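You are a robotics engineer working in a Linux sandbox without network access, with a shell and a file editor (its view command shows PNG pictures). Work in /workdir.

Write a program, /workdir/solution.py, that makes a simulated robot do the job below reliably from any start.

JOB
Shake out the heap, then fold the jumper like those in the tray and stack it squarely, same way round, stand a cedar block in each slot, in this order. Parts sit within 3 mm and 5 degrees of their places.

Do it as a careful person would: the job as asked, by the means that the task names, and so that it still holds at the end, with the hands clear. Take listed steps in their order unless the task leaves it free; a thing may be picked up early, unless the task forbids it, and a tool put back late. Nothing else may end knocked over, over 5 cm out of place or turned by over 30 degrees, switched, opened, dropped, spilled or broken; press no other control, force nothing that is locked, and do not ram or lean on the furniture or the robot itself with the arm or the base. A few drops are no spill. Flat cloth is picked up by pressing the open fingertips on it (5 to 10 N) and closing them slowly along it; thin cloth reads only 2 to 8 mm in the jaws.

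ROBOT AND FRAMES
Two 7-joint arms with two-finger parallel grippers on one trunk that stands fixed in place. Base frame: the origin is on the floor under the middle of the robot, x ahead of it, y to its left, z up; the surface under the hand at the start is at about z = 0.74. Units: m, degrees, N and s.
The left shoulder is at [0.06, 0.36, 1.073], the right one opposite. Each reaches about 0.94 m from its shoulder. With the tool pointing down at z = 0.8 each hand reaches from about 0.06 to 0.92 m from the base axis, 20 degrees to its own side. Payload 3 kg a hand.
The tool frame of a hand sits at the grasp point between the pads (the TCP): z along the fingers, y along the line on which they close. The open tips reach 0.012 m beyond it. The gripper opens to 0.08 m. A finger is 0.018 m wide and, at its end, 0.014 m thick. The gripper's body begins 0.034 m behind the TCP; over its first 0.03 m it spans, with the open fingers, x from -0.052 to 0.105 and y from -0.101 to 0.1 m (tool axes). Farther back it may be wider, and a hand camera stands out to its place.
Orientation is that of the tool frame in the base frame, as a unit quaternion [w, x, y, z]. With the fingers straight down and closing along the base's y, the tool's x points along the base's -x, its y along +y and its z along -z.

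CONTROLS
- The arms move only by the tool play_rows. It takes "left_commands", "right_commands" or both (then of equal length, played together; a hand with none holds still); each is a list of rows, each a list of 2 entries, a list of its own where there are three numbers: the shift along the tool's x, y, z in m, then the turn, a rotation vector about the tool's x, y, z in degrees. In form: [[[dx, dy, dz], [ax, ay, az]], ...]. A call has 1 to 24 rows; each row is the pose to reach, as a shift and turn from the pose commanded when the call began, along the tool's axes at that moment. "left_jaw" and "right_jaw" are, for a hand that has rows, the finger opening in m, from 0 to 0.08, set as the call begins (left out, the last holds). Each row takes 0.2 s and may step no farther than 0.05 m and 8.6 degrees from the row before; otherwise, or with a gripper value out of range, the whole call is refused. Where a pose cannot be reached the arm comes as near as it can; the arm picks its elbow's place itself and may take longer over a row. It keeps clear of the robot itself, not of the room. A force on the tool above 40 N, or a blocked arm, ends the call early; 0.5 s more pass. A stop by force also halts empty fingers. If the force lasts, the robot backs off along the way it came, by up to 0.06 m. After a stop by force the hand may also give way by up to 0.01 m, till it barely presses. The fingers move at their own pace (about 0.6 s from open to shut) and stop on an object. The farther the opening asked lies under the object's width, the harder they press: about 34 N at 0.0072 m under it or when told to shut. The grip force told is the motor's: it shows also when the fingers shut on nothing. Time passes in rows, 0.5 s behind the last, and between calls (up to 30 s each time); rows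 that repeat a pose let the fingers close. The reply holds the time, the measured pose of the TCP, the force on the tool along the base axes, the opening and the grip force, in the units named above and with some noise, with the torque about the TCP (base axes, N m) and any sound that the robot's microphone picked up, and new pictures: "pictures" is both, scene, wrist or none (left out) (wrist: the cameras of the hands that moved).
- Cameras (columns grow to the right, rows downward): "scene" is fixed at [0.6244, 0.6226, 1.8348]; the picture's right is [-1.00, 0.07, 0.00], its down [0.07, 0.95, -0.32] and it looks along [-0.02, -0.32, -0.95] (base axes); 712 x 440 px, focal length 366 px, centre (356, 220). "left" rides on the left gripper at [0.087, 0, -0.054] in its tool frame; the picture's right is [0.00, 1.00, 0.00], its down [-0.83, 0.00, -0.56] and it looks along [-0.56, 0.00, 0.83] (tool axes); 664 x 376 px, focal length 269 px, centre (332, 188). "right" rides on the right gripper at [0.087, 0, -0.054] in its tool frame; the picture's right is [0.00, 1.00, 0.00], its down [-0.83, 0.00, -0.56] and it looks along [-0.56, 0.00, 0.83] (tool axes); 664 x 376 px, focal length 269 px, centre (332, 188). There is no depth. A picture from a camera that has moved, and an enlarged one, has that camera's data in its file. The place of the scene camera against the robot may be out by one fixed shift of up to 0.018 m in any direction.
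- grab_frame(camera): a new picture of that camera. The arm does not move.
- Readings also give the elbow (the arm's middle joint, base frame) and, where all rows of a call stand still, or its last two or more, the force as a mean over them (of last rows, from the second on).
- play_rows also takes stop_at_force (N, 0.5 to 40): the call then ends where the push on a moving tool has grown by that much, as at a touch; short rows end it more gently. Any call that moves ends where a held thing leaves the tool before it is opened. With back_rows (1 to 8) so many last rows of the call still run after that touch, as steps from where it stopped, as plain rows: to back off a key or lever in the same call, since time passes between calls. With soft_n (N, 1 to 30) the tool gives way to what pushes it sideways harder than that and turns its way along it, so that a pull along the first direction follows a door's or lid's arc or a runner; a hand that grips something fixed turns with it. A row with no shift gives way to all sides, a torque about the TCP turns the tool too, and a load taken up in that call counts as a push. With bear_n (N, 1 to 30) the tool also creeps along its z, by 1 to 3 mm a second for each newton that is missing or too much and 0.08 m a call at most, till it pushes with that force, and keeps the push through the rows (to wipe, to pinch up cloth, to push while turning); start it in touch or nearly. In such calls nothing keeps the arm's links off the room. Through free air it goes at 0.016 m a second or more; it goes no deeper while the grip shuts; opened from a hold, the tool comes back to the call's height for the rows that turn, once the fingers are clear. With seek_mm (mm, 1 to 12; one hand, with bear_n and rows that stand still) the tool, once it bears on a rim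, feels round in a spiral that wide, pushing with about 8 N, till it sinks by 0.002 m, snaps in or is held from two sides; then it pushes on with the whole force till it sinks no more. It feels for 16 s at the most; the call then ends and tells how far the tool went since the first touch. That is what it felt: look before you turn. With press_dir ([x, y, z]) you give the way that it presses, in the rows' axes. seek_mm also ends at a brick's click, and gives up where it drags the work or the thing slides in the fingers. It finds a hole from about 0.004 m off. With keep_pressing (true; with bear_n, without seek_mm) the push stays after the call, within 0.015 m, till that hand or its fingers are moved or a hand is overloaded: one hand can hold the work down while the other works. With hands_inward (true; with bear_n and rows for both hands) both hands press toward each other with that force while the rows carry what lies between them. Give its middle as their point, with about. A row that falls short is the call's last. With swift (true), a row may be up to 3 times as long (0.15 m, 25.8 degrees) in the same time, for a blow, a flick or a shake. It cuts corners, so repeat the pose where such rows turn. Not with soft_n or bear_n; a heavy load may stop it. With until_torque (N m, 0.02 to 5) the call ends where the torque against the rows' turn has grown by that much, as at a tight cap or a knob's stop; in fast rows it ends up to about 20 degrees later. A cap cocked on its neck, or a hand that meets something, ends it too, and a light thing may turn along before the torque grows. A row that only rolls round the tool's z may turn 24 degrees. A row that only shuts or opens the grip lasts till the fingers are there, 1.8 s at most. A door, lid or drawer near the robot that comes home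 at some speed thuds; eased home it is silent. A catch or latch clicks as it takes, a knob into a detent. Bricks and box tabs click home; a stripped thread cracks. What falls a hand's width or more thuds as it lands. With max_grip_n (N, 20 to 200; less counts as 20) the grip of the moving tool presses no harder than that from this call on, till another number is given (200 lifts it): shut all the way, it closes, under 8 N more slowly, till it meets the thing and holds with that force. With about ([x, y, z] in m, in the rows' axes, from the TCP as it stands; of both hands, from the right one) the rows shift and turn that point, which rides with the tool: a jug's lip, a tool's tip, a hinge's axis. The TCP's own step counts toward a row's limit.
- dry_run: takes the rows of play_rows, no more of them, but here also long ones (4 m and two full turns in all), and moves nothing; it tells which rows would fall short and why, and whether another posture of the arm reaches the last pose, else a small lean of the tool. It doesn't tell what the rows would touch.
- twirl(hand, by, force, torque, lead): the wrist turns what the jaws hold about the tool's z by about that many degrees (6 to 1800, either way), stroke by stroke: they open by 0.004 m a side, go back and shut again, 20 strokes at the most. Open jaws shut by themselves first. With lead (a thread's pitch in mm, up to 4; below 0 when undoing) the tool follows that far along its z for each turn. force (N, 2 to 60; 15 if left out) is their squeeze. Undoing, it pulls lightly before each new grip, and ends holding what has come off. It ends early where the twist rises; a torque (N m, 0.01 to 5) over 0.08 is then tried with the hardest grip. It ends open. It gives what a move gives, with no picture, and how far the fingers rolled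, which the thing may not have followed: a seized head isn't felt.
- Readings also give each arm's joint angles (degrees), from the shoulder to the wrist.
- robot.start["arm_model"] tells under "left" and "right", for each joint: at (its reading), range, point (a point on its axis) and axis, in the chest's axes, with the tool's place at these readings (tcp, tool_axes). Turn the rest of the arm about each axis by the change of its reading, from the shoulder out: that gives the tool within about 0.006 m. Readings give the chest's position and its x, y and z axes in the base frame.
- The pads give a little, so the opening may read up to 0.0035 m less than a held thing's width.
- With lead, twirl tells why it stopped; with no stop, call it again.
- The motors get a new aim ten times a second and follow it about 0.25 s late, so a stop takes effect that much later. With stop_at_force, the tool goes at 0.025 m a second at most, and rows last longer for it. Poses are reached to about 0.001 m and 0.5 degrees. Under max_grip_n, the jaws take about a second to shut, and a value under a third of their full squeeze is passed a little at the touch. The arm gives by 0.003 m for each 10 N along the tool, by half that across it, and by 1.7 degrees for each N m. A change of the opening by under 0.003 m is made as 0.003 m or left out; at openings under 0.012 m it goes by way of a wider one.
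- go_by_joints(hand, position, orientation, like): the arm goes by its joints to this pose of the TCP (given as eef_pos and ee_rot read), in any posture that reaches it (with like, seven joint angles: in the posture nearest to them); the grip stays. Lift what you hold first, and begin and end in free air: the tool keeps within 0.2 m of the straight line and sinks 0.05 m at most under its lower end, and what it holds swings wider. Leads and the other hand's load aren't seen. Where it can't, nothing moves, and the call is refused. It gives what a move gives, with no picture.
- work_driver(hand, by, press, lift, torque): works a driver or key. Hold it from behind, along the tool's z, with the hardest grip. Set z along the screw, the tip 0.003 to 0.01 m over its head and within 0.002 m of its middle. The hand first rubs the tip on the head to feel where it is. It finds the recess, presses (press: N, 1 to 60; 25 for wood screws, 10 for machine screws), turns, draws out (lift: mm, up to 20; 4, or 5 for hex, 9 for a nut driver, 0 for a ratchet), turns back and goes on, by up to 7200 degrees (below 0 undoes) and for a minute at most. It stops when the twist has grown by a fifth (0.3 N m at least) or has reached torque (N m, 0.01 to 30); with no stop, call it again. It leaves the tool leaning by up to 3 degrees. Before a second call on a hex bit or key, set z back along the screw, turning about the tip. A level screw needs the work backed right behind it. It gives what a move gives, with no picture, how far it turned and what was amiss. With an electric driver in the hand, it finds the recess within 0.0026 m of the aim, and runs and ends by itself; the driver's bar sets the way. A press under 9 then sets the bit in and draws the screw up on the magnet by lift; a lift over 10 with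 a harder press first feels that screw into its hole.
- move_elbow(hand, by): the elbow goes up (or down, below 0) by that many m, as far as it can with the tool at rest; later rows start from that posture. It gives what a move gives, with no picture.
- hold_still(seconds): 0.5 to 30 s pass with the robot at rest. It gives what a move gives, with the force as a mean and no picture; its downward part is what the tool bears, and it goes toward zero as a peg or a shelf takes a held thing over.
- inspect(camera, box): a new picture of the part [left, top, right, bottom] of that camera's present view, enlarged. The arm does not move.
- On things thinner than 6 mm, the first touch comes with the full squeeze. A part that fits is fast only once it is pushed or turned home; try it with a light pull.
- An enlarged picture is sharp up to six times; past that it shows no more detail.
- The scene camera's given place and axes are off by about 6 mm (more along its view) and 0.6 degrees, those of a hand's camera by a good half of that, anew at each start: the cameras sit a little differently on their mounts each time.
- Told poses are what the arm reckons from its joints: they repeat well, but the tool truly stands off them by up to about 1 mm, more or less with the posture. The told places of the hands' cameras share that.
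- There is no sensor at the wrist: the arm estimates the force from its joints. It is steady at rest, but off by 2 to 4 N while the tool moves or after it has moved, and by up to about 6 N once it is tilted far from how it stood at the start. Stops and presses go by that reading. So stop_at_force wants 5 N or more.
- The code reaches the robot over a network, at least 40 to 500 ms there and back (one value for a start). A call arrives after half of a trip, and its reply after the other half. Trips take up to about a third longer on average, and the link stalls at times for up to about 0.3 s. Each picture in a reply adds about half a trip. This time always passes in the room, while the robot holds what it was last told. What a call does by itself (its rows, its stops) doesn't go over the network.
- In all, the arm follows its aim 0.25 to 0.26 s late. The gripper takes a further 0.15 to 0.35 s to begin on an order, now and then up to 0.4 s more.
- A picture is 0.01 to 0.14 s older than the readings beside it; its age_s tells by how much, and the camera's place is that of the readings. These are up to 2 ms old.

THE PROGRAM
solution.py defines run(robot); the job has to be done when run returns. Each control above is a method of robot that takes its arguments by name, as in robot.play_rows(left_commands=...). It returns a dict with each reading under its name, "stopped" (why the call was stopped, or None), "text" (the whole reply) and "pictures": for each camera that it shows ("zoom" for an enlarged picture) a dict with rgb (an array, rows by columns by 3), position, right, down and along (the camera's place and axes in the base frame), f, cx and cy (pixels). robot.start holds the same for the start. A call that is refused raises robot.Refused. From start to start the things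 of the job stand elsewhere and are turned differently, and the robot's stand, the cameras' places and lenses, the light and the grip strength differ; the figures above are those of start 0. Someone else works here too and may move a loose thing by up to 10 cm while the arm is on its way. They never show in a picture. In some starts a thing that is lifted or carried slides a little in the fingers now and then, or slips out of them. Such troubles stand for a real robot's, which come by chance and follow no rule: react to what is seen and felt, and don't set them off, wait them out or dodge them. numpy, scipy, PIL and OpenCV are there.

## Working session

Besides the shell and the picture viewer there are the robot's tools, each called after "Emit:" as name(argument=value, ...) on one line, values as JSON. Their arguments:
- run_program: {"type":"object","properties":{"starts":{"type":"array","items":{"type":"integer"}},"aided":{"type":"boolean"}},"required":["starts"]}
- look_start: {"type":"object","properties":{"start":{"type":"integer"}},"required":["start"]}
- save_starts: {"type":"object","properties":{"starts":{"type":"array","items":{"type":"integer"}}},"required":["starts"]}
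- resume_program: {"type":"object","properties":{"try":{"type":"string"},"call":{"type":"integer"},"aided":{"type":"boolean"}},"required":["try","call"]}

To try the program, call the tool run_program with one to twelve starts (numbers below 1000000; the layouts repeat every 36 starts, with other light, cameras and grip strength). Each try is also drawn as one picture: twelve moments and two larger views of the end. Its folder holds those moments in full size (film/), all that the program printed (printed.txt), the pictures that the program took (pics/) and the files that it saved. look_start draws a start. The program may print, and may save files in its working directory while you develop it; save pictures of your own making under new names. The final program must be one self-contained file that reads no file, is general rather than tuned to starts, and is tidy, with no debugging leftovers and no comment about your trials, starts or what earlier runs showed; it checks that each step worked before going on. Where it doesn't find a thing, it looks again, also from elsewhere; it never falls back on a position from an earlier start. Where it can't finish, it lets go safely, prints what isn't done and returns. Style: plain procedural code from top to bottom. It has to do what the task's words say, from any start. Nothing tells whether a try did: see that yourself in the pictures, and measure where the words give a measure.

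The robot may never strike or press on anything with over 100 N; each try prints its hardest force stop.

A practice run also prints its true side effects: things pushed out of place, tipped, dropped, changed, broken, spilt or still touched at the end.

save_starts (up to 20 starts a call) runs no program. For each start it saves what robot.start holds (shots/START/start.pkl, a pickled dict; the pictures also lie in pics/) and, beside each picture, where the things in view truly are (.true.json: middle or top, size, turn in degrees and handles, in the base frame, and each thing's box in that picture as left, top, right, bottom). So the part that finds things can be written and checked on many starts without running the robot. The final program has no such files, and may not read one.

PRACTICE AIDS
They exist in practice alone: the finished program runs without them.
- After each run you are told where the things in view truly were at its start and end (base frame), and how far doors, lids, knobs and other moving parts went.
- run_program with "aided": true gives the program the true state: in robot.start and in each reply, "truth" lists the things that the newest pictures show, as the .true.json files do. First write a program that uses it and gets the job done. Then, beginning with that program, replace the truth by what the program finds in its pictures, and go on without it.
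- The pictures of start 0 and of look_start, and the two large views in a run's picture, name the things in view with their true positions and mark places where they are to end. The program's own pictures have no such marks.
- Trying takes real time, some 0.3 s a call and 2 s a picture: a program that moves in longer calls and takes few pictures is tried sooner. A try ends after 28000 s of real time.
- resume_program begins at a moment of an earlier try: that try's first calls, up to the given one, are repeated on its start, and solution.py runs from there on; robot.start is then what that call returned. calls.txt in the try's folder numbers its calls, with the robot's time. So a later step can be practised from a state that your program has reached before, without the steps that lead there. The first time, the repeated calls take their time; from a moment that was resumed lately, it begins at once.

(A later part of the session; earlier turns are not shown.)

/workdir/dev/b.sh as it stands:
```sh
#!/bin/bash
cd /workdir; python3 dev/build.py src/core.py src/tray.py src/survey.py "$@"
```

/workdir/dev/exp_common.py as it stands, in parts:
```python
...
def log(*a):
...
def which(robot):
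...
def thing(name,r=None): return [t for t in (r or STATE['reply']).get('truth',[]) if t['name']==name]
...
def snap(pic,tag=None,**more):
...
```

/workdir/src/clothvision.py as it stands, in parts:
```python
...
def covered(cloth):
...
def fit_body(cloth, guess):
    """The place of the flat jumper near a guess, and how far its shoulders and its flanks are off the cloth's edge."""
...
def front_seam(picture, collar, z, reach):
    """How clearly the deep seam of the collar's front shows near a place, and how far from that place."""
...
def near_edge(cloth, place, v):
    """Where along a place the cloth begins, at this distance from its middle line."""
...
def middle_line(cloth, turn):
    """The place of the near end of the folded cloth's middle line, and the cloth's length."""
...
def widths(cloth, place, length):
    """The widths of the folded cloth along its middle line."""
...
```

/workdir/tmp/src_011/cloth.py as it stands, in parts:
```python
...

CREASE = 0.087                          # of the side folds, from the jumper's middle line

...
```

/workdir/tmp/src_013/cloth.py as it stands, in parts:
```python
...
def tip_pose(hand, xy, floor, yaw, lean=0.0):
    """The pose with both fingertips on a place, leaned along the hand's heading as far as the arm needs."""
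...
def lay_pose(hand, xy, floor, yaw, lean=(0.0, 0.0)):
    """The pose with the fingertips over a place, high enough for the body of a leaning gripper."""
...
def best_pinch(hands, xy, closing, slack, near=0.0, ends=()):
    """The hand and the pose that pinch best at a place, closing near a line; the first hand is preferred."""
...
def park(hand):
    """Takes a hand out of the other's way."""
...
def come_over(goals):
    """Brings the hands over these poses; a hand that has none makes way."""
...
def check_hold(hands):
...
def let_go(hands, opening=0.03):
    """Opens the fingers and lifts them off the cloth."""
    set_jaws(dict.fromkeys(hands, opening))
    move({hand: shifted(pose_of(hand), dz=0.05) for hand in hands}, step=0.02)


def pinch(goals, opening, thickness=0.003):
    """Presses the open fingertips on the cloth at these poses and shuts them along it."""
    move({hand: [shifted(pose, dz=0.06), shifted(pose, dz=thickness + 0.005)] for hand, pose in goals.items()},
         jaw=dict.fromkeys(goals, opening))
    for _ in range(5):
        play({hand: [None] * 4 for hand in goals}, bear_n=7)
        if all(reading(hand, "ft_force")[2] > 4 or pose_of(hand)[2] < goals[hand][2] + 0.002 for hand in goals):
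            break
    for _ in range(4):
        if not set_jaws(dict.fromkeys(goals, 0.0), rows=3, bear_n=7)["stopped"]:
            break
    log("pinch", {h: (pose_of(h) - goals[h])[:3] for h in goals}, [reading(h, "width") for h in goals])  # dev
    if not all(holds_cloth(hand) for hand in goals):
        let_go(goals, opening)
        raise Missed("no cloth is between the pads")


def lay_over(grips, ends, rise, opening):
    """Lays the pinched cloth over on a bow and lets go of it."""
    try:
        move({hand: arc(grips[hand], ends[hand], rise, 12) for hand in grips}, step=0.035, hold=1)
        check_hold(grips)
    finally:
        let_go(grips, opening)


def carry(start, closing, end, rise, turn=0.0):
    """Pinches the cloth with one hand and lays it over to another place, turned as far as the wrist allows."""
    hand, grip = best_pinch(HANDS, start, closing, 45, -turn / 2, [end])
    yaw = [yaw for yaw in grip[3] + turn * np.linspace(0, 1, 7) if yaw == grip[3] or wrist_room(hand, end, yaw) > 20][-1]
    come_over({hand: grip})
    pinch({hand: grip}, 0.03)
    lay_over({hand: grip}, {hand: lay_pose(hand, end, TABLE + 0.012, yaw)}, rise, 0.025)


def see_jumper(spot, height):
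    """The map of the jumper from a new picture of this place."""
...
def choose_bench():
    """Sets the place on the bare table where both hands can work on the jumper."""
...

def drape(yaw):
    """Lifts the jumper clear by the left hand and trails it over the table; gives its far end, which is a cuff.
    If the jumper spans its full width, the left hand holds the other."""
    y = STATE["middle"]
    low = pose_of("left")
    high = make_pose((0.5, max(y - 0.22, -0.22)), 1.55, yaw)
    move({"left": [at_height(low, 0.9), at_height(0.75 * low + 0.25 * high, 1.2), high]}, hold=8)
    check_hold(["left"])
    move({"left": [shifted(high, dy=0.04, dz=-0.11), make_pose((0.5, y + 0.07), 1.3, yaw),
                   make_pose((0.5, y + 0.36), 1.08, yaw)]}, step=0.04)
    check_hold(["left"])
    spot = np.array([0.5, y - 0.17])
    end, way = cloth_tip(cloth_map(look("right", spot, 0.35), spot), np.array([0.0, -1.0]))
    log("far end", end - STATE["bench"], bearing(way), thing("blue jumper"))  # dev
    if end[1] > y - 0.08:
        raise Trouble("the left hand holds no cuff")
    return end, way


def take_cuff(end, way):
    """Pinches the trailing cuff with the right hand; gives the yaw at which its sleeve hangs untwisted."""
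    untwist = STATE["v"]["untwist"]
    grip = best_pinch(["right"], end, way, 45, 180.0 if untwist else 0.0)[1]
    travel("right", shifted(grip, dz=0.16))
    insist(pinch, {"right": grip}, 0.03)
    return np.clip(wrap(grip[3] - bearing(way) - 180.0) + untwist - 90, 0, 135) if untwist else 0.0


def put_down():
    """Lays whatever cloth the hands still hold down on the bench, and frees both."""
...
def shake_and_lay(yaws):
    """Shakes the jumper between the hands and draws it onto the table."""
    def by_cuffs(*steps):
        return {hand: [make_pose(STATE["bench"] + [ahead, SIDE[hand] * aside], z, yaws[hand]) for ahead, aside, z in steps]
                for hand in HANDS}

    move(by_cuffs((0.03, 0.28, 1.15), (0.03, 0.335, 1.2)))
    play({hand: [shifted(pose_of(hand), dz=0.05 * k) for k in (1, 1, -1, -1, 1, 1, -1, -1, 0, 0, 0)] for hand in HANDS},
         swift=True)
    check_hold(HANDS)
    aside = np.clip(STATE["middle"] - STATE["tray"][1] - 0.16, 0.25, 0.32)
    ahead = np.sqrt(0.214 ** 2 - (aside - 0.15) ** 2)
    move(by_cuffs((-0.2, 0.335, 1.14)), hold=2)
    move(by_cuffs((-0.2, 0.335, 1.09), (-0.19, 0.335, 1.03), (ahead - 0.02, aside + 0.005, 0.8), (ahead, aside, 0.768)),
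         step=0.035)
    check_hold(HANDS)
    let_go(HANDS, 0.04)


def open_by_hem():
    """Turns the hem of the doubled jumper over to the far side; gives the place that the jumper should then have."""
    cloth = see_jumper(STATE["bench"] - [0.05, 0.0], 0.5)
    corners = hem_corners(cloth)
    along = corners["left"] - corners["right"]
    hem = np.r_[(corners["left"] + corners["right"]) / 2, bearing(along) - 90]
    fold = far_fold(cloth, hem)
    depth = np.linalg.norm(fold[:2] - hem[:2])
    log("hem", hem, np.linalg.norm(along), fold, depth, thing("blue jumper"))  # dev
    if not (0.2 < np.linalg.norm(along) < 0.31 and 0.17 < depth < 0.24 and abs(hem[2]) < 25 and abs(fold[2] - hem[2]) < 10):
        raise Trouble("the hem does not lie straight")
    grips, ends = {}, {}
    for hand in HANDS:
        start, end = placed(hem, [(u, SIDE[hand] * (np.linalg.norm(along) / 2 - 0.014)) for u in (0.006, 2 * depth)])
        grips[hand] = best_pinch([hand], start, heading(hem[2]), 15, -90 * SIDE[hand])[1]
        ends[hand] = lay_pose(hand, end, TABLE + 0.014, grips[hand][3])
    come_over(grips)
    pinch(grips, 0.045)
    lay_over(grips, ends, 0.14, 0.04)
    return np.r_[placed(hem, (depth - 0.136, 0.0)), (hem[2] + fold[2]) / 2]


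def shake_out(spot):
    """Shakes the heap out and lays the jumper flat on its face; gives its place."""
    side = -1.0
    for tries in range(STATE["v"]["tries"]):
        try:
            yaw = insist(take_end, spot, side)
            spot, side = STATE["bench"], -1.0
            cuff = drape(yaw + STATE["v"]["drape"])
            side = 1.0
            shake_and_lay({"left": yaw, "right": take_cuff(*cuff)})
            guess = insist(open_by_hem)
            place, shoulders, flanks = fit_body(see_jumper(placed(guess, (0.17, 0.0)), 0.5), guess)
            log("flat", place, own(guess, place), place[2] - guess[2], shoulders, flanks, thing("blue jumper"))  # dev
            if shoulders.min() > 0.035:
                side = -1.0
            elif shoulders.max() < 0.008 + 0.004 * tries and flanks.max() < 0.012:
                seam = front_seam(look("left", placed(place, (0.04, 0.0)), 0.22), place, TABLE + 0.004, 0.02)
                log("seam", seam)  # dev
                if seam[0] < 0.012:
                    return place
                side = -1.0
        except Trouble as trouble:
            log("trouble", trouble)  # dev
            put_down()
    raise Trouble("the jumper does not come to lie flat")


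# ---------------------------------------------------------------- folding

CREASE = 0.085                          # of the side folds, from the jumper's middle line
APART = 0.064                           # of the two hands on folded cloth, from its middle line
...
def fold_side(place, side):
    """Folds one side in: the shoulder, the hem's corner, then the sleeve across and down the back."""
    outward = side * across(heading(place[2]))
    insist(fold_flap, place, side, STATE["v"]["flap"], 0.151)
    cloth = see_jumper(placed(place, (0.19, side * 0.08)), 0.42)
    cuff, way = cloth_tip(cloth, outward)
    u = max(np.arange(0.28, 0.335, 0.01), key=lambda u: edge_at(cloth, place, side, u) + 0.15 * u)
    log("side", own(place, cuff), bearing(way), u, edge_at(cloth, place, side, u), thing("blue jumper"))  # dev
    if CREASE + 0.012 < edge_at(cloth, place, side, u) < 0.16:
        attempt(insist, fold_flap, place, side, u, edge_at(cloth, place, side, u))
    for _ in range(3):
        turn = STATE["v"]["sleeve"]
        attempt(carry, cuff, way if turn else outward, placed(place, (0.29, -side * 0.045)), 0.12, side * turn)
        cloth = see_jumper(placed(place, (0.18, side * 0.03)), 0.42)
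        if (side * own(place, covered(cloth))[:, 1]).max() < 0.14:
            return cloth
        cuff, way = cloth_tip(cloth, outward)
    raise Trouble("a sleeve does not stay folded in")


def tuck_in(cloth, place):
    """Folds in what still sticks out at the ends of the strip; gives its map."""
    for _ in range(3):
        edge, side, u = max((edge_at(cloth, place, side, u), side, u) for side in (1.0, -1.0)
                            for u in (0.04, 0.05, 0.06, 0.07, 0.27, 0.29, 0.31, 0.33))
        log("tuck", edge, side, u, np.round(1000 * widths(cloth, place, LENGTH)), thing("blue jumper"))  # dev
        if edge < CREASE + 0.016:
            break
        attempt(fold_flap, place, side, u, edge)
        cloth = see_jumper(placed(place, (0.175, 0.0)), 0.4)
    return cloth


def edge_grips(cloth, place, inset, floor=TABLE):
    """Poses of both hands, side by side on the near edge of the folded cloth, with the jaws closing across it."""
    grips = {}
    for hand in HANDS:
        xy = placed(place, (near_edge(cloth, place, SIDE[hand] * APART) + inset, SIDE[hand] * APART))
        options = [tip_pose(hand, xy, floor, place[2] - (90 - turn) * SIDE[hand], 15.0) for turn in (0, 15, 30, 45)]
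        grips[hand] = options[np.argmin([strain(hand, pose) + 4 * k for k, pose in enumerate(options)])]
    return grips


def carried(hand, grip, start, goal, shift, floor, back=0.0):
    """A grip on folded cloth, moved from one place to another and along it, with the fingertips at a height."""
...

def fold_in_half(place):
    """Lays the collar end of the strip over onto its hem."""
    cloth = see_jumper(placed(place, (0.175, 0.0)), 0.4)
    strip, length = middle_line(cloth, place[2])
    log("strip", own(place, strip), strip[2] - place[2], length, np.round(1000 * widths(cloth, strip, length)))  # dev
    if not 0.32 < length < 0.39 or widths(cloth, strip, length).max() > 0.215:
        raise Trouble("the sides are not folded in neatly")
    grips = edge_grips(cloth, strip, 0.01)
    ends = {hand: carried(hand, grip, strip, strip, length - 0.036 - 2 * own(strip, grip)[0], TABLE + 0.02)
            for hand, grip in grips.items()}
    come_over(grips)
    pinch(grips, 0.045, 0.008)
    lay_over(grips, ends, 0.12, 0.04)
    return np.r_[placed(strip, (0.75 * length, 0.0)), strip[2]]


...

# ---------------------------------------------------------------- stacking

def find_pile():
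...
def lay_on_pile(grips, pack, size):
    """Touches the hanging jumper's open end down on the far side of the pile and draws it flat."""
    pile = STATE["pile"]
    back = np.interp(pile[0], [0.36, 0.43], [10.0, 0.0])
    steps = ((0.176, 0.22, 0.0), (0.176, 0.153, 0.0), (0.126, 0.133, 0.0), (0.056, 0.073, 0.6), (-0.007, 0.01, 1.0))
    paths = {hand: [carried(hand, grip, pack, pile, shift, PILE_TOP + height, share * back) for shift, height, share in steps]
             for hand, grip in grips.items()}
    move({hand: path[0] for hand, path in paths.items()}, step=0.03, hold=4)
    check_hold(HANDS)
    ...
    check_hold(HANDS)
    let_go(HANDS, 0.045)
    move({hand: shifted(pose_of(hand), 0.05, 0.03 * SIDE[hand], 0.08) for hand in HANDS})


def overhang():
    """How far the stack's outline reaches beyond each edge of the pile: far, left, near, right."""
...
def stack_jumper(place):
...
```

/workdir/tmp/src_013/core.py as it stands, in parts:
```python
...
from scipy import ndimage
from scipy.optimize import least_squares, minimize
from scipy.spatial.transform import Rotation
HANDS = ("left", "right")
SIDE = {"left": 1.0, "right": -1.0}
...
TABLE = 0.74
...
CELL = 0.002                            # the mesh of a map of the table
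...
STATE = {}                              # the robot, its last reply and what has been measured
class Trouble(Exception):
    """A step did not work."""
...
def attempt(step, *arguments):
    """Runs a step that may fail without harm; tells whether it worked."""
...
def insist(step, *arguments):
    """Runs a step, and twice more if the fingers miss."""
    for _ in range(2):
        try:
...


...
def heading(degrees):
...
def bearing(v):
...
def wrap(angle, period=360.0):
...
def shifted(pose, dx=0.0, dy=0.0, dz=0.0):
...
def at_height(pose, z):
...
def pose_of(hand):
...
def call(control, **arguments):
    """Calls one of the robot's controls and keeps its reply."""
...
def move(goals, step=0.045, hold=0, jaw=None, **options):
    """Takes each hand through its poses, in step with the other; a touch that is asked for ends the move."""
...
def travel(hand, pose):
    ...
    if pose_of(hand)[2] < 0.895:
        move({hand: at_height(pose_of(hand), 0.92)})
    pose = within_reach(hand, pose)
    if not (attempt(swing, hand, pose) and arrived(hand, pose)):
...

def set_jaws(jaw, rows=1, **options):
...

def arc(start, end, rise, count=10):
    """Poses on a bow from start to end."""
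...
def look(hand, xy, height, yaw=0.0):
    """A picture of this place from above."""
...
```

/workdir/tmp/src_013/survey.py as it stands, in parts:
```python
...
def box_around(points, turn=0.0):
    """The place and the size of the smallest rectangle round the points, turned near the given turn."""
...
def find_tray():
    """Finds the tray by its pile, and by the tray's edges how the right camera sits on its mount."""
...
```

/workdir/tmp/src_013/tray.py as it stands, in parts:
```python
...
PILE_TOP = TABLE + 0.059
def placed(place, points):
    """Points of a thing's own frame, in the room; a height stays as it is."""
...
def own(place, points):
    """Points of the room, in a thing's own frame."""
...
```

```bash
cd /workdir && python3 - <<'E'
p='src/cloth.py'; s=open(p).read()
def rep(a,b,n=1):
    global s
    assert s.count(a)>=1,a
    s=s.replace(a,b) if n==0 else s.replace(a,b,n)
rep('''    move({hand: shifted(pose_of(hand), dz=0.05) for hand in hands}, step=0.02)
''','''    aside = 0.06 * (len(hands) - 1) * (pose_of("left")[1] - pose_of("right")[1] < 0.2)
    move({hand: [shifted(pose_of(hand), dz=0.05), shifted(pose_of(hand), dy=aside * SIDE[hand], dz=0.05 + aside)]
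          for hand in hands}, step=0.02)
''')
rep('''    for _ in range(4):
        if not set_jaws(dict.fromkeys(goals, 0.0), rows=3, bear_n=7)["stopped"]:
            break
''','''    astride = all(pose_of(hand)[2] < goals[hand][2] + 0.001 for hand in goals)
    for _ in range(4):
        if not set_jaws(dict.fromkeys(goals, 0.0), rows=3, bear_n=2 if astride else 7)["stopped"]:
            break
''')
rep('''def lay_over(grips, ends, rise, opening):
    """Lays the pinched cloth over on a bow and lets go of it."""
    try:
        move({hand: arc(grips[hand], ends[hand], rise, 12) for hand in grips}, step=0.035, hold=1)
        check_hold(grips)
    finally:
        let_go(grips, opening)
''','''def lay_over(paths, opening):
    """Lays the pinched cloth over along these ways and lets go of it."""
    try:
        move(paths, step=0.035, hold=1)
        check_hold(paths)
    finally:
        let_go(paths, opening)
''')
rep('''lay_over({hand: grip}, {hand: lay_pose(hand, end, TABLE + 0.012, yaw)}, rise, 0.025)''','''lay_over({hand: arc(grip, lay_pose(hand, end, TABLE + 0.012, yaw), rise)}, 0.025)''')
rep('''    y = STATE["middle"]
    low =''','''    y = max(STATE["middle"], STATE["tray"][1] + 0.44 + 0.06 * again)
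    low =''')
rep('def drape(yaw):','def drape(yaw, again):')
rep('''def take_cuff(end, way):''','''def take_cuff(end, way, again):''')
rep('''    untwist = STATE["v"]["untwist"]
    grip = best_pinch(["right"], end, way, 45, 180.0 if untwist else 0.0)[1]
''','''    grip = best_pinch(["right"], end, way, 45, 0.0 if again else 180.0)[1]
''')
rep('''    return np.clip(wrap(grip[3] - bearing(way) - 180.0) + untwist - 90, 0, 135) if untwist else 0.0
''','''    return 0.0 if again else np.clip(wrap(grip[3] - bearing(way) - 180.0) - 10, 0, 135)
''')
rep('''    move(by_cuffs((-0.2, 0.335, 1.14)), hold=2)
    move(by_cuffs((-0.2, 0.335, 1.09), (-0.19, 0.335, 1.03), (ahead - 0.02, aside + 0.005, 0.8), (ahead, aside, 0.768)),
         step=0.035)
''','''    back = max(-0.26, 0.26 - STATE["bench"][0])
    move(by_cuffs((back, 0.335, 1.13)), hold=3)
    move(by_cuffs((back, 0.335, 1.095), (back + 0.16, 0.335, 0.995), (ahead - 0.02, aside + 0.005, 0.8), (ahead, aside, 0.768)),
         step=0.03)
''')
a=s.index('    if not (0.2 < np.linalg.norm(along)'); b=s.index('# ---------------------------------------------------------------- folding')
s=s[:a]+'''    if not (0.2 < np.linalg.norm(along) < 0.31 and 0.17 < depth < 0.24 and abs(hem[2]) < 25 and abs(fold[2] - hem[2]) < 10):
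        raise Trouble("the hem does not lie straight")
    twisted = max(near_edge(cloth, fold, v) for v in (-0.17, 0.17)) > -0.05 or high
    log("twisted", twisted)  # dev
    grips, paths = {}, {}
    for hand in HANDS:
        v = SIDE[hand] * (np.linalg.norm(along) / 2 - 0.014)
        grips[hand] = best_pinch([hand], placed(hem, (0.006, v)), heading(hem[2]), 15, -90 * SIDE[hand])[1]
        end = lay_pose(hand, placed(hem, (2 * depth, v)), TABLE + 0.014, grips[hand][3])
        paths[hand] = arc(grips[hand], end, 0.14)
        if twisted:
            paths[hand] = [lay_pose(hand, placed(hem, (u, v)), TABLE + height, end[3]) for u, height in
                           ((0.03, 0.1), (0.09, 0.2), (0.06, 0.35), (0.14, 0.31), (0.3, 0.16), (0.38, 0.06))] + [end]
    come_over(grips)
    pinch(grips, 0.045)
    lay_over(paths, 0.04)
    return np.r_[placed(hem, (depth - 0.136, 0.0)), (hem[2] + fold[2]) / 2]


def shake_out(spot):
    """Shakes the heap out and lays the jumper flat on its face; gives its place."""
    side = -1.0
    for tries in range(STATE["v"]["tries"]):
        try:
            yaw = insist(take_end, spot, side)
            spot, side = STATE["bench"], -1.0
            cuff = drape(yaw - 10, tries > 0)
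            side = 1.0
            shake_and_lay({"left": yaw, "right": take_cuff(*cuff, tries > 0)})
            guess = insist(open_by_hem, tries > 0 or STATE["v"]["high"])
            place, shoulders, flanks = fit_body(see_jumper(placed(guess, (0.17, 0.0)), 0.5), guess)
            log("flat", place, own(guess, place), place[2] - guess[2], shoulders, flanks, thing("blue jumper"))  # dev
            if shoulders.max() < 0.008 + 0.002 * tries and flanks.max() < 0.012:
                seam = front_seam(look("left", placed(place, (0.04, 0.0)), 0.22), place, TABLE + 0.004, 0.02)
                log("seam", seam)  # dev
                if seam[0] < 0.012:
                    return place
                side = -1.0
        except Trouble as trouble:
            log("trouble", trouble)  # dev
            put_down()
    raise Trouble("the jumper does not come to lie flat")


'''+s[b:]
rep('def open_by_hem():','def open_by_hem(high):')
rep('CREASE = 0.085 ','CREASE = 0.087 ')
rep('insist(fold_flap, place, side, STATE["v"]["flap"], 0.151)','insist(fold_flap, place, side, 0.1, 0.151)')
rep('''        turn = STATE["v"]["sleeve"]
        attempt(carry, cuff, way if turn else outward, placed(place, (0.29, -side * 0.045)), 0.12, side * turn)
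''','''        u, v = STATE["v"]["cuff"]
        attempt(carry, cuff, way, placed(place, (u, -side * v)), 0.12, side * 80.0)
''')
rep('see_jumper(placed(place, (0.175, 0.0)), 0.4)','see_jumper(placed(place, (0.17, 0.0)), 0.46)',0)
rep('''def edge_grips(cloth, place, inset, floor=TABLE):''','''def edge_grips(cloth, place, inset, dip=0.0):''')
rep('tip_pose(hand, xy, floor, place[2] - (90','tip_pose(hand, xy, TABLE, place[2] - (90')
rep('''enumerate(options)])]
''','''enumerate(options)])]
        grips[hand][4:] += dip * heading(place[2])
''')
a=s.index('def fold_in_half'); b=s.index('# ---------------------------------------------------------------- stacking')
s=s[:a]+'''def take_shoulders(place):
    """Pinches both corners at the collar end of the strip; gives the grips, the strip's place and its length."""
    cloth = see_jumper(placed(place, (0.17, 0.0)), 0.46)
    strip, length = middle_line(cloth, place[2])
    log("strip", own(place, strip), strip[2] - place[2], length, np.round(1000 * widths(cloth, strip, length)))  # dev
    if not 0.32 < length < 0.39 or widths(cloth, strip, length).max() > 0.215:
        raise Trouble("the sides are not folded in neatly")
    grips = edge_grips(cloth, strip, *STATE["v"]["pinch"])
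    come_over(grips)
    pinch(grips, 0.045, 0.008)
    return grips, strip, length


def fold_in_half(grips, strip, length):
    """Lays the collar end of the strip over onto its hem."""
    ends = {hand: carried(hand, grip, strip, strip, length - 0.012 - 2 * own(strip, grip)[0], TABLE + 0.018)
            for hand, grip in grips.items()}
    lay_over({hand: arc(grips[hand], ends[hand], 0.12) for hand in HANDS}, 0.04)
    return np.r_[placed(strip, (0.75 * length, 0.0)), strip[2]]


def fold_jumper(place):
    """Folds the flat jumper as those in the tray are folded; gives its place."""
    fold_side(place, 1.0)
    tuck_in(fold_side(place, -1.0), place)
    return fold_in_half(*insist(take_shoulders, place))


'''+s[b:]
rep('''    move({hand: shifted(pose_of(hand), 0.05, 0.03 * SIDE[hand], 0.08) for hand in HANDS})
''','')
open(p,'w').write(s)
p='src/core.py'; s=open(p).read()
rep('''        move({hand: at_height(pose_of(hand), 0.92)})
''','''        move({hand: at_height(pose_of(hand), 0.91)})
''')
rep('''def arc(start, end, rise, count=10):''','''def arc(start, end, rise, count=12):''')
rep('''    """Runs a step, and twice more if the fingers miss."""
    for _ in range(2):''','''    """Runs a step, and up to three times more if the fingers miss."""
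    for _ in range(3):''')
rep('from scipy.optimize import least_squares, minimize','from scipy.optimize import least_squares')
open(p,'w').write(s)
E
grep -n "arc(" src/*.py; cat > dev/exp10.py <<'E'
def var(way,high,pinch,cuff): return dict(way=way,high=high,pinch=pinch,cuff=cuff,tries=3)
VAR={0:var('S',0,(0.008,4),(0.27,0.06)),34:var('A',0,(0.014,4),(0.27,0.06)),21:var('S',0,(0.008,7),(0.25,0.06)),28:var('A',1,(0.014,7),(0.25,0.045)),
     13:var('B',0,(0.008,4),(0.29,0.045)),2:var('S',1,(0.014,4),(0.29,0.06)),17:var('B',0,(0.008,7),(0.27,0.06)),1:var('A',0,(0.008,7),(0.23,0.06)),
     15:var('S',0,(0.014,7),(0.23,0.06)),22:var('B',1,(0.014,4),(0.29,0.045)),9:var('A',0,(0.008,4),(0.29,0.045)),30:var('S',0,(0.014,7),(0.27,0.06))}
def single(place):
    cloth=see_jumper(place,0.33); pack,size=box_around(covered(cloth),place[2]); pile=STATE['pile']
    log("pack", pack, size, cloth[1].sum() * CELL ** 2 / size.prod(), thing("blue jumper"))
    xy=placed(pack,(near_edge(cloth,pack,0.0)+0.016,0.0)); u=own(pack,xy)[0]
    hand,grip=best_pinch(['right','left'],xy,heading(pack[2]),0,0.0,[pile[:2]])
    come_over({hand:grip}); pinch({hand:grip},0.055,0.022)
    def at(goal,shift,floor): return lay_pose(hand,placed(goal,(u+shift,0.0)),floor,grip[3]+goal[2]-pack[2])
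    move({hand:[at(pack,s,TABLE+h) for s,h in((0.035,0.08),(0.11,0.15),(0.14,0.27))]},step=0.03); check_hold([hand])
    path=[at(pile,s,PILE_TOP+h) for s,h in((0.176,0.22),(0.176,0.153),(0.126,0.133),(0.056,0.073),(-0.005,0.01))]
    move({hand:path[0]},step=0.03,hold=4); call('grab_frame',camera='scene')
    move({hand:path[1:]},step=0.02,hold=1); check_hold([hand]); let_go([hand],0.05)
def on_pile(grips,strip,length):
    pile=STATE['pile']
    def at(hand,goal,x,h,floor,back=0.0):
        u=own(strip,grips[hand])[0]; return carried(hand,grips[hand],strip,goal,x-u,floor+h-u,back)
    move({k:[at(k,strip,x,h,TABLE) for x,h in((0.06,0.13),(0.13,0.25),(0.18,0.35),(0.18,0.46))] for k in HANDS},step=0.03); check_hold(HANDS)
    move({k:at(k,pile,0.095,length+0.04,PILE_TOP) for k in HANDS},step=0.03,hold=4); call('grab_frame',camera='scene')
    move({k:[at(k,pile,x,length+h,PILE_TOP) for x,h in((0.092,-0.008),(0.04,-0.035),(-0.04,-0.11),(-0.1,-0.185))] for k in HANDS},step=0.02)
    lay_over({k:[at(k,pile,x,h,PILE_TOP,b) for x,h,b in((-0.04,0.17,5),(0.02,0.125,15))]+
               [carried(k,grips[k],strip,pile,0.088-2*own(strip,grips[k])[0],PILE_TOP+0.018,25.0)] for k in HANDS},0.04)
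def run(robot):
    STATE.update(robot=robot,reply=robot.start,yaw={'left':0.0,'right':0.0},mount={h:np.zeros(6) for h in HANDS}); t0=time.time()
    V=STATE['v']=VAR[which(robot)]
    try:
        find_tray(); STATE['home']=STATE['tray'].copy(); choose_bench(); log('bench',STATE['bench'],V)
        place=shake_out(STATE['home'][:2]+[0.3,0.74])
        if V['way']=='A': stack_jumper(fold_jumper(place))
        elif V['way']=='S':
            place=fold_jumper(place); find_pile(); insist(single,place); log('overhang',overhang(),thing('blue jumper'))
        else:
            fold_side(place,1.0); tuck_in(fold_side(place,-1.0),place); find_pile(); on_pile(*insist(take_shoulders,place)); log('overhang',overhang(),thing('blue jumper'))
        snap(look('right',STATE['pile'][:2]+[0.0,0],0.32),'end')
        park('right')
    except Exception:
        import traceback; print(traceback.format_exc()[-300:])
    print('t',STATE['reply']['t'],'real',int(time.time()-t0))
E
dev/b.sh src/clothvision.py src/cloth.py dev/exp_common.py dev/exp10.py && python3 dev/lint.py; cat dev/dry.py dev/fake.py
```

```text
src/cloth.py:99:    lay_over({hand: arc(grip, lay_pose(hand, end, TABLE + 0.012, yaw), rise)}, 0.025)
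src/cloth.py:229:        paths[hand] = arc(grips[hand], end, 0.14)
src/cloth.py:343:    lay_over({hand: arc(grips[hand], ends[hand], 0.12) for hand in HANDS}, 0.04)
src/core.py:292:def arc(start, end, rise, count=12):
unused ['TOUCH', 'json', 'rep']
# dry rehearsal of solution.py with synthetic cloth maps: Python errors, reach, body height
import sys,os,json,re; sys.path.insert(0,'/workdir/dev'); os.chdir('/workdir/tmp')
from fake import *; import cv2
TR=eval(os.popen("cd /workdir; python3 - <<'X'\nimport re\nexec(open('dev/build.py').read().split('final=')[0]); print(TR)\nX").read())
for st in map(int,sys.argv[1:]):
    G={}; exec(open('/workdir/solution.py').read(),G); S=G['STATE']; x0,y0=TR.get(st,(.482,-.36))
    pic=dict(pickle.load(open(f'/workdir/shots/{st}/start.pkl','rb'))['pictures']['left'])
    rob=Fake(st,pic); G['snap']=lambda *a,**k:None; worst={}
    def names():
        f=sys._getframe(1); N=[]
        while f: N.append(f.f_code.co_name); f=f.f_back
        return N
    def trace(paths,options):
        N=[n for n in names()[1:] if n not in('play','move','travel','trace','attempt','set_jaws','let_go','pinch','carry','come_over','park','see_jumper','<dictcomp>','swing','insist','lay_over')][0]
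        for h,P in paths.items():
            for p in list(P)+[G['pose_of'](h)]:
                if p is None: continue
                w=worst.setdefault(N+h[0],[0,0,9,999]); w[:]=[max(w[0],np.linalg.norm(p[4:])),max(w[1],G['overreach'](h,p)),min(w[2],G['body_height'](p)),min(w[3],G['wrist_room'](h,p,p[3]))]
    G['trace']=trace
    def ft(): S['tray']=np.r_[x0,y0,0.]; S['wood']=0
    G['find_tray']=ft; G['check_tray']=lambda:(pic,np.r_[S['tray'][:2]-[0.026,0],0.])
    def sl(goal): S['tray']=goal
    G['slide_tray']=sl; G['front_seam']=lambda *a:(0.0,0); G['overhang']=lambda:np.zeros(4)
    def cm(picture,centre,half=(0.3,0.5)):
        N=names(); P=G['grid'](centre,half,0.744,0.002)[...,:2]; b=S['bench']; m=np.zeros(P.shape[:2],np.uint8)
        def poly(Q): cv2.fillPoly(m,[((np.array(Q)-P[0,0])/0.002)[:,::-1].astype(np.int32)],1)
        def sym(Q,o): Q=np.array(Q); poly(np.r_[Q,Q[::-1]*[1,-1]]+o)
        F=b+[-0.135,0]
        if 'take_end' in N: c=np.array([x0+0.37,y0+0.74]); poly(c+[[.1,.1],[.1,-.1],[.01,-.1],[.01,-.125],[-.01,-.125],[-.01,-.1],[-.1,-.1],[-.1,.1]])
        elif 'drape' in N: poly([[.48,b[1]-.17],[.52,b[1]-.17],[.6,b[1]+.3],[.4,b[1]+.3]])
        elif 'open_by_hem' in N: sym([[-.21,.128],[0,.15]],b)
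        elif 'shake_out' in N: sym([[0,.045],[.045,.15],[.27,.35],[.3,.31],[.155,.149],[.25,.143],[.353,.124]],F+[-0.001,0])
        elif 'fold_side' in N:
            S['n']=S.get('n',0)+1
            if S['n']%2: sym([[0,.045],[.03,.09],[.17,.27],[.2,.25],[.15,.09],[.353,.12]],F)
            else: sym([[0,.09],[.353,.09]],F)
        elif 'tuck_in' in N or 'fold_in_half' in N: sym([[0,.09],[.353,.09]],F)
        else: sym([[.175,.09],[.35,.09]],F)
        return P,m>0
    G['cloth_map']=cm
    if 'VAR' in G and st not in G['VAR']: G['VAR'][st]=list(G['VAR'].values())[0]
    if 'stand_blocks' in G: G['stand_blocks']=lambda:None
    print('==',st,x0,y0); G['run'](rob)
    print('  ',rob.calls,'calls;',' '.join('%s:%d/%d/%d/%d'%(k,w[0],1000*w[1],1000*(w[2]-0.74),w[3]) for k,w in worst.items() if w[0]>22 or w[1]>0.001 or w[2]<0.748 or w[3]<20))
# kinematic stand-in that only checks row limits and call formats
import numpy as np,pickle,json,copy
from scipy.spatial.transform import Rotation as R
class Fake:
    class Refused(Exception): pass
    def __init__(s,n,pic=None,truth=None):
        s.start=pickle.load(open(f'/workdir/shots/{n}/start.pkl','rb')); T={}
        for c in ['scene','left','right']:
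            for t in json.load(open(f'/workdir/shots/{n}/pics/000_{c}.true.json'))['things']: T[(t['name'],tuple(t['centre']))]=t
        s.start['truth']=list(T.values()); s.r=copy.deepcopy(s.start); s.pic=pic; s.truth=truth; s.calls=0
    def play_rows(s,**k):
        s.calls+=1; r=copy.deepcopy(s.r); L=set()
        for h in ('left','right'):
            rows=k.get(h+'_commands')
            if rows is None: assert h+'_jaw' not in k; continue
            L.add(len(rows)); assert 1<=len(rows)<=24; json.dumps(rows)
            p=np.zeros(3); q=R.identity(); f=3 if k.get('swift') else 1
            for a,b in rows:
                assert np.linalg.norm(np.array(a)-p)<=0.05*f,('step',np.linalg.norm(np.array(a)-p)); Q=R.from_rotvec(b,degrees=True)
                assert np.degrees((q.inv()*Q).magnitude())<=8.6*f,'turn'; p=np.array(a); q=Q
            w,x,y,z=r[h+'_ee_rot']; R0=R.from_quat([x,y,z,w]); r[h+'_eef_pos']=(np.array(r[h+'_eef_pos'])+R0.apply(p)).tolist()
            x,y,z,w=(R0*q).as_quat(); r[h+'_ee_rot']=[w,x,y,z]
            if h+'_jaw' in k: r[h+'_width']=max(k[h+'_jaw'],0.003)
        assert len(L)==1; r['text']=''; r['stopped']=None; r['t']+=0.2*L.pop()+0.9
        if s.pic is not None: r['pictures']={c:s.pic for c in ('scene','left','right')}
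        if s.truth is not None: r['truth']=s.truth
        s.r=r; return r
    def go_by_joints(s,hand,position,orientation,like=None):
        r=copy.deepcopy(s.r); r[hand+'_eef_pos']=list(position); r[hand+'_ee_rot']=list(orientation); r[hand+'_joint angles']=list(like); r['t']+=3; r['text']=''; r['stopped']=None; s.r=r; return r
    def grab_frame(s,camera):
        r=copy.deepcopy(s.r); r['pictures']={camera:s.pic}; return r
```

```bash
cd /workdir && sed -i "s/elif 'tuck_in' in N or 'fold_in_half' in N/elif 'tuck_in' in N or 'take_shoulders' in N/; s/sym(\[\[-.21,.128\],\[0,.15\]\],b)/sym([[-.21,.128],[-.09,.147],[0.1,.3],[0.13,0.28],[0,.15]],b)/" dev/dry.py && python3 dev/dry.py 0 34 21 28 13 2 17 1 15 22 9 30 2>&1 | cut -c1-420
```

```text
== 0 0.432 -0.06
t 318.9999999999995 real 0
   134 calls; lookl:24/0/145/52 drapel:26/0/104/44 lookr:24/0/245/67 open_by_hemr:24/0/12/88 open_by_heml:30/0/27/52 shake_outr:23/0/94/88 fold_flapl:23/0/54/94 fold_in_halfr:45/0/12/143
== 34 0.432 -0.16
t 326.6999999999995 real 1
   135 calls; lookl:24/0/145/51 drapel:32/0/104/37 lookr:24/0/198/75 open_by_heml:45/0/10/114 fold_flapl:23/0/54/88 fold_in_halfr:23/0/16/147 lift_by_foldr:23/0/40/96
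== 21 0.382 -0.71
t 335.6999999999995 real 0
   137 calls; lookl:24/0/145/22 drapel:66/0/71/103 lookr:24/0/207/61 fold_flapl:23/0/54/63
== 28 0.382 -0.51
t 329.79999999999956 real 1
   136 calls; lookl:24/0/145/32 drapel:60/0/104/24 lookr:24/0/186/89 fold_flapl:23/0/46/70 lay_on_piler:22/0/69/79
== 13 0.532 -0.36
t 300.6999999999996 real 0
   123 calls; lookl:24/0/145/44 take_endl:38/0/24/65 drapel:43/0/69/65 lookr:28/0/182/83 fold_flapl:23/0/54/82 on_pilel:37/0/49/132 on_piler:29/0/56/105
== 2 0.432 -0.46
t 329.59999999999945 real 0
   136 calls; lookl:24/0/145/36 drapel:52/0/105/29 lookr:24/0/190/90 fold_flapl:23/0/54/73
== 17 0.482 -0.31
t 299.0999999999995 real 0
   123 calls; lookl:24/0/145/41 drapel:43/0/83/55 lookr:28/0/182/83 fold_flapl:23/0/54/79 on_pilel:29/0/54/133 on_piler:29/0/54/109
== 1 0.482 -0.41
t 327.2999999999995 real 0
   135 calls; lookl:24/0/145/37 drapel:46/0/75/63 lookr:24/0/199/86 fold_flapl:23/0/54/77 lay_on_pilel:28/0/86/135
== 15 0.432 -0.26
t 326.4999999999995 real 0
   135 calls; lookl:24/0/145/41 drapel:41/0/104/29 lookr:24/0/189/82 open_by_heml:25/0/33/123 fold_flapl:23/0/54/81 singler:22/0/73/112
== 22 0.482 -0.36
t 301.9999999999996 real 0
   124 calls; lookl:24/0/145/43 drapel:43/0/86/66 lookr:28/0/182/83 fold_flapl:23/0/54/79 on_pilel:30/0/56/133 on_piler:29/0/56/103
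== 9 0.432 -0.36
t 327.2999999999995 real 1
   135 calls; lookl:24/0/145/43 drapel:43/0/105/21 lookr:24/0/192/83 fold_flapl:23/0/54/79
== 30 0.432 -0.56
t 334.9999999999995 real 1
   136 calls; lookl:24/0/145/28 drapel:66/0/82/91 lookr:24/0/207/82 fold_flapl:23/0/54/67
```

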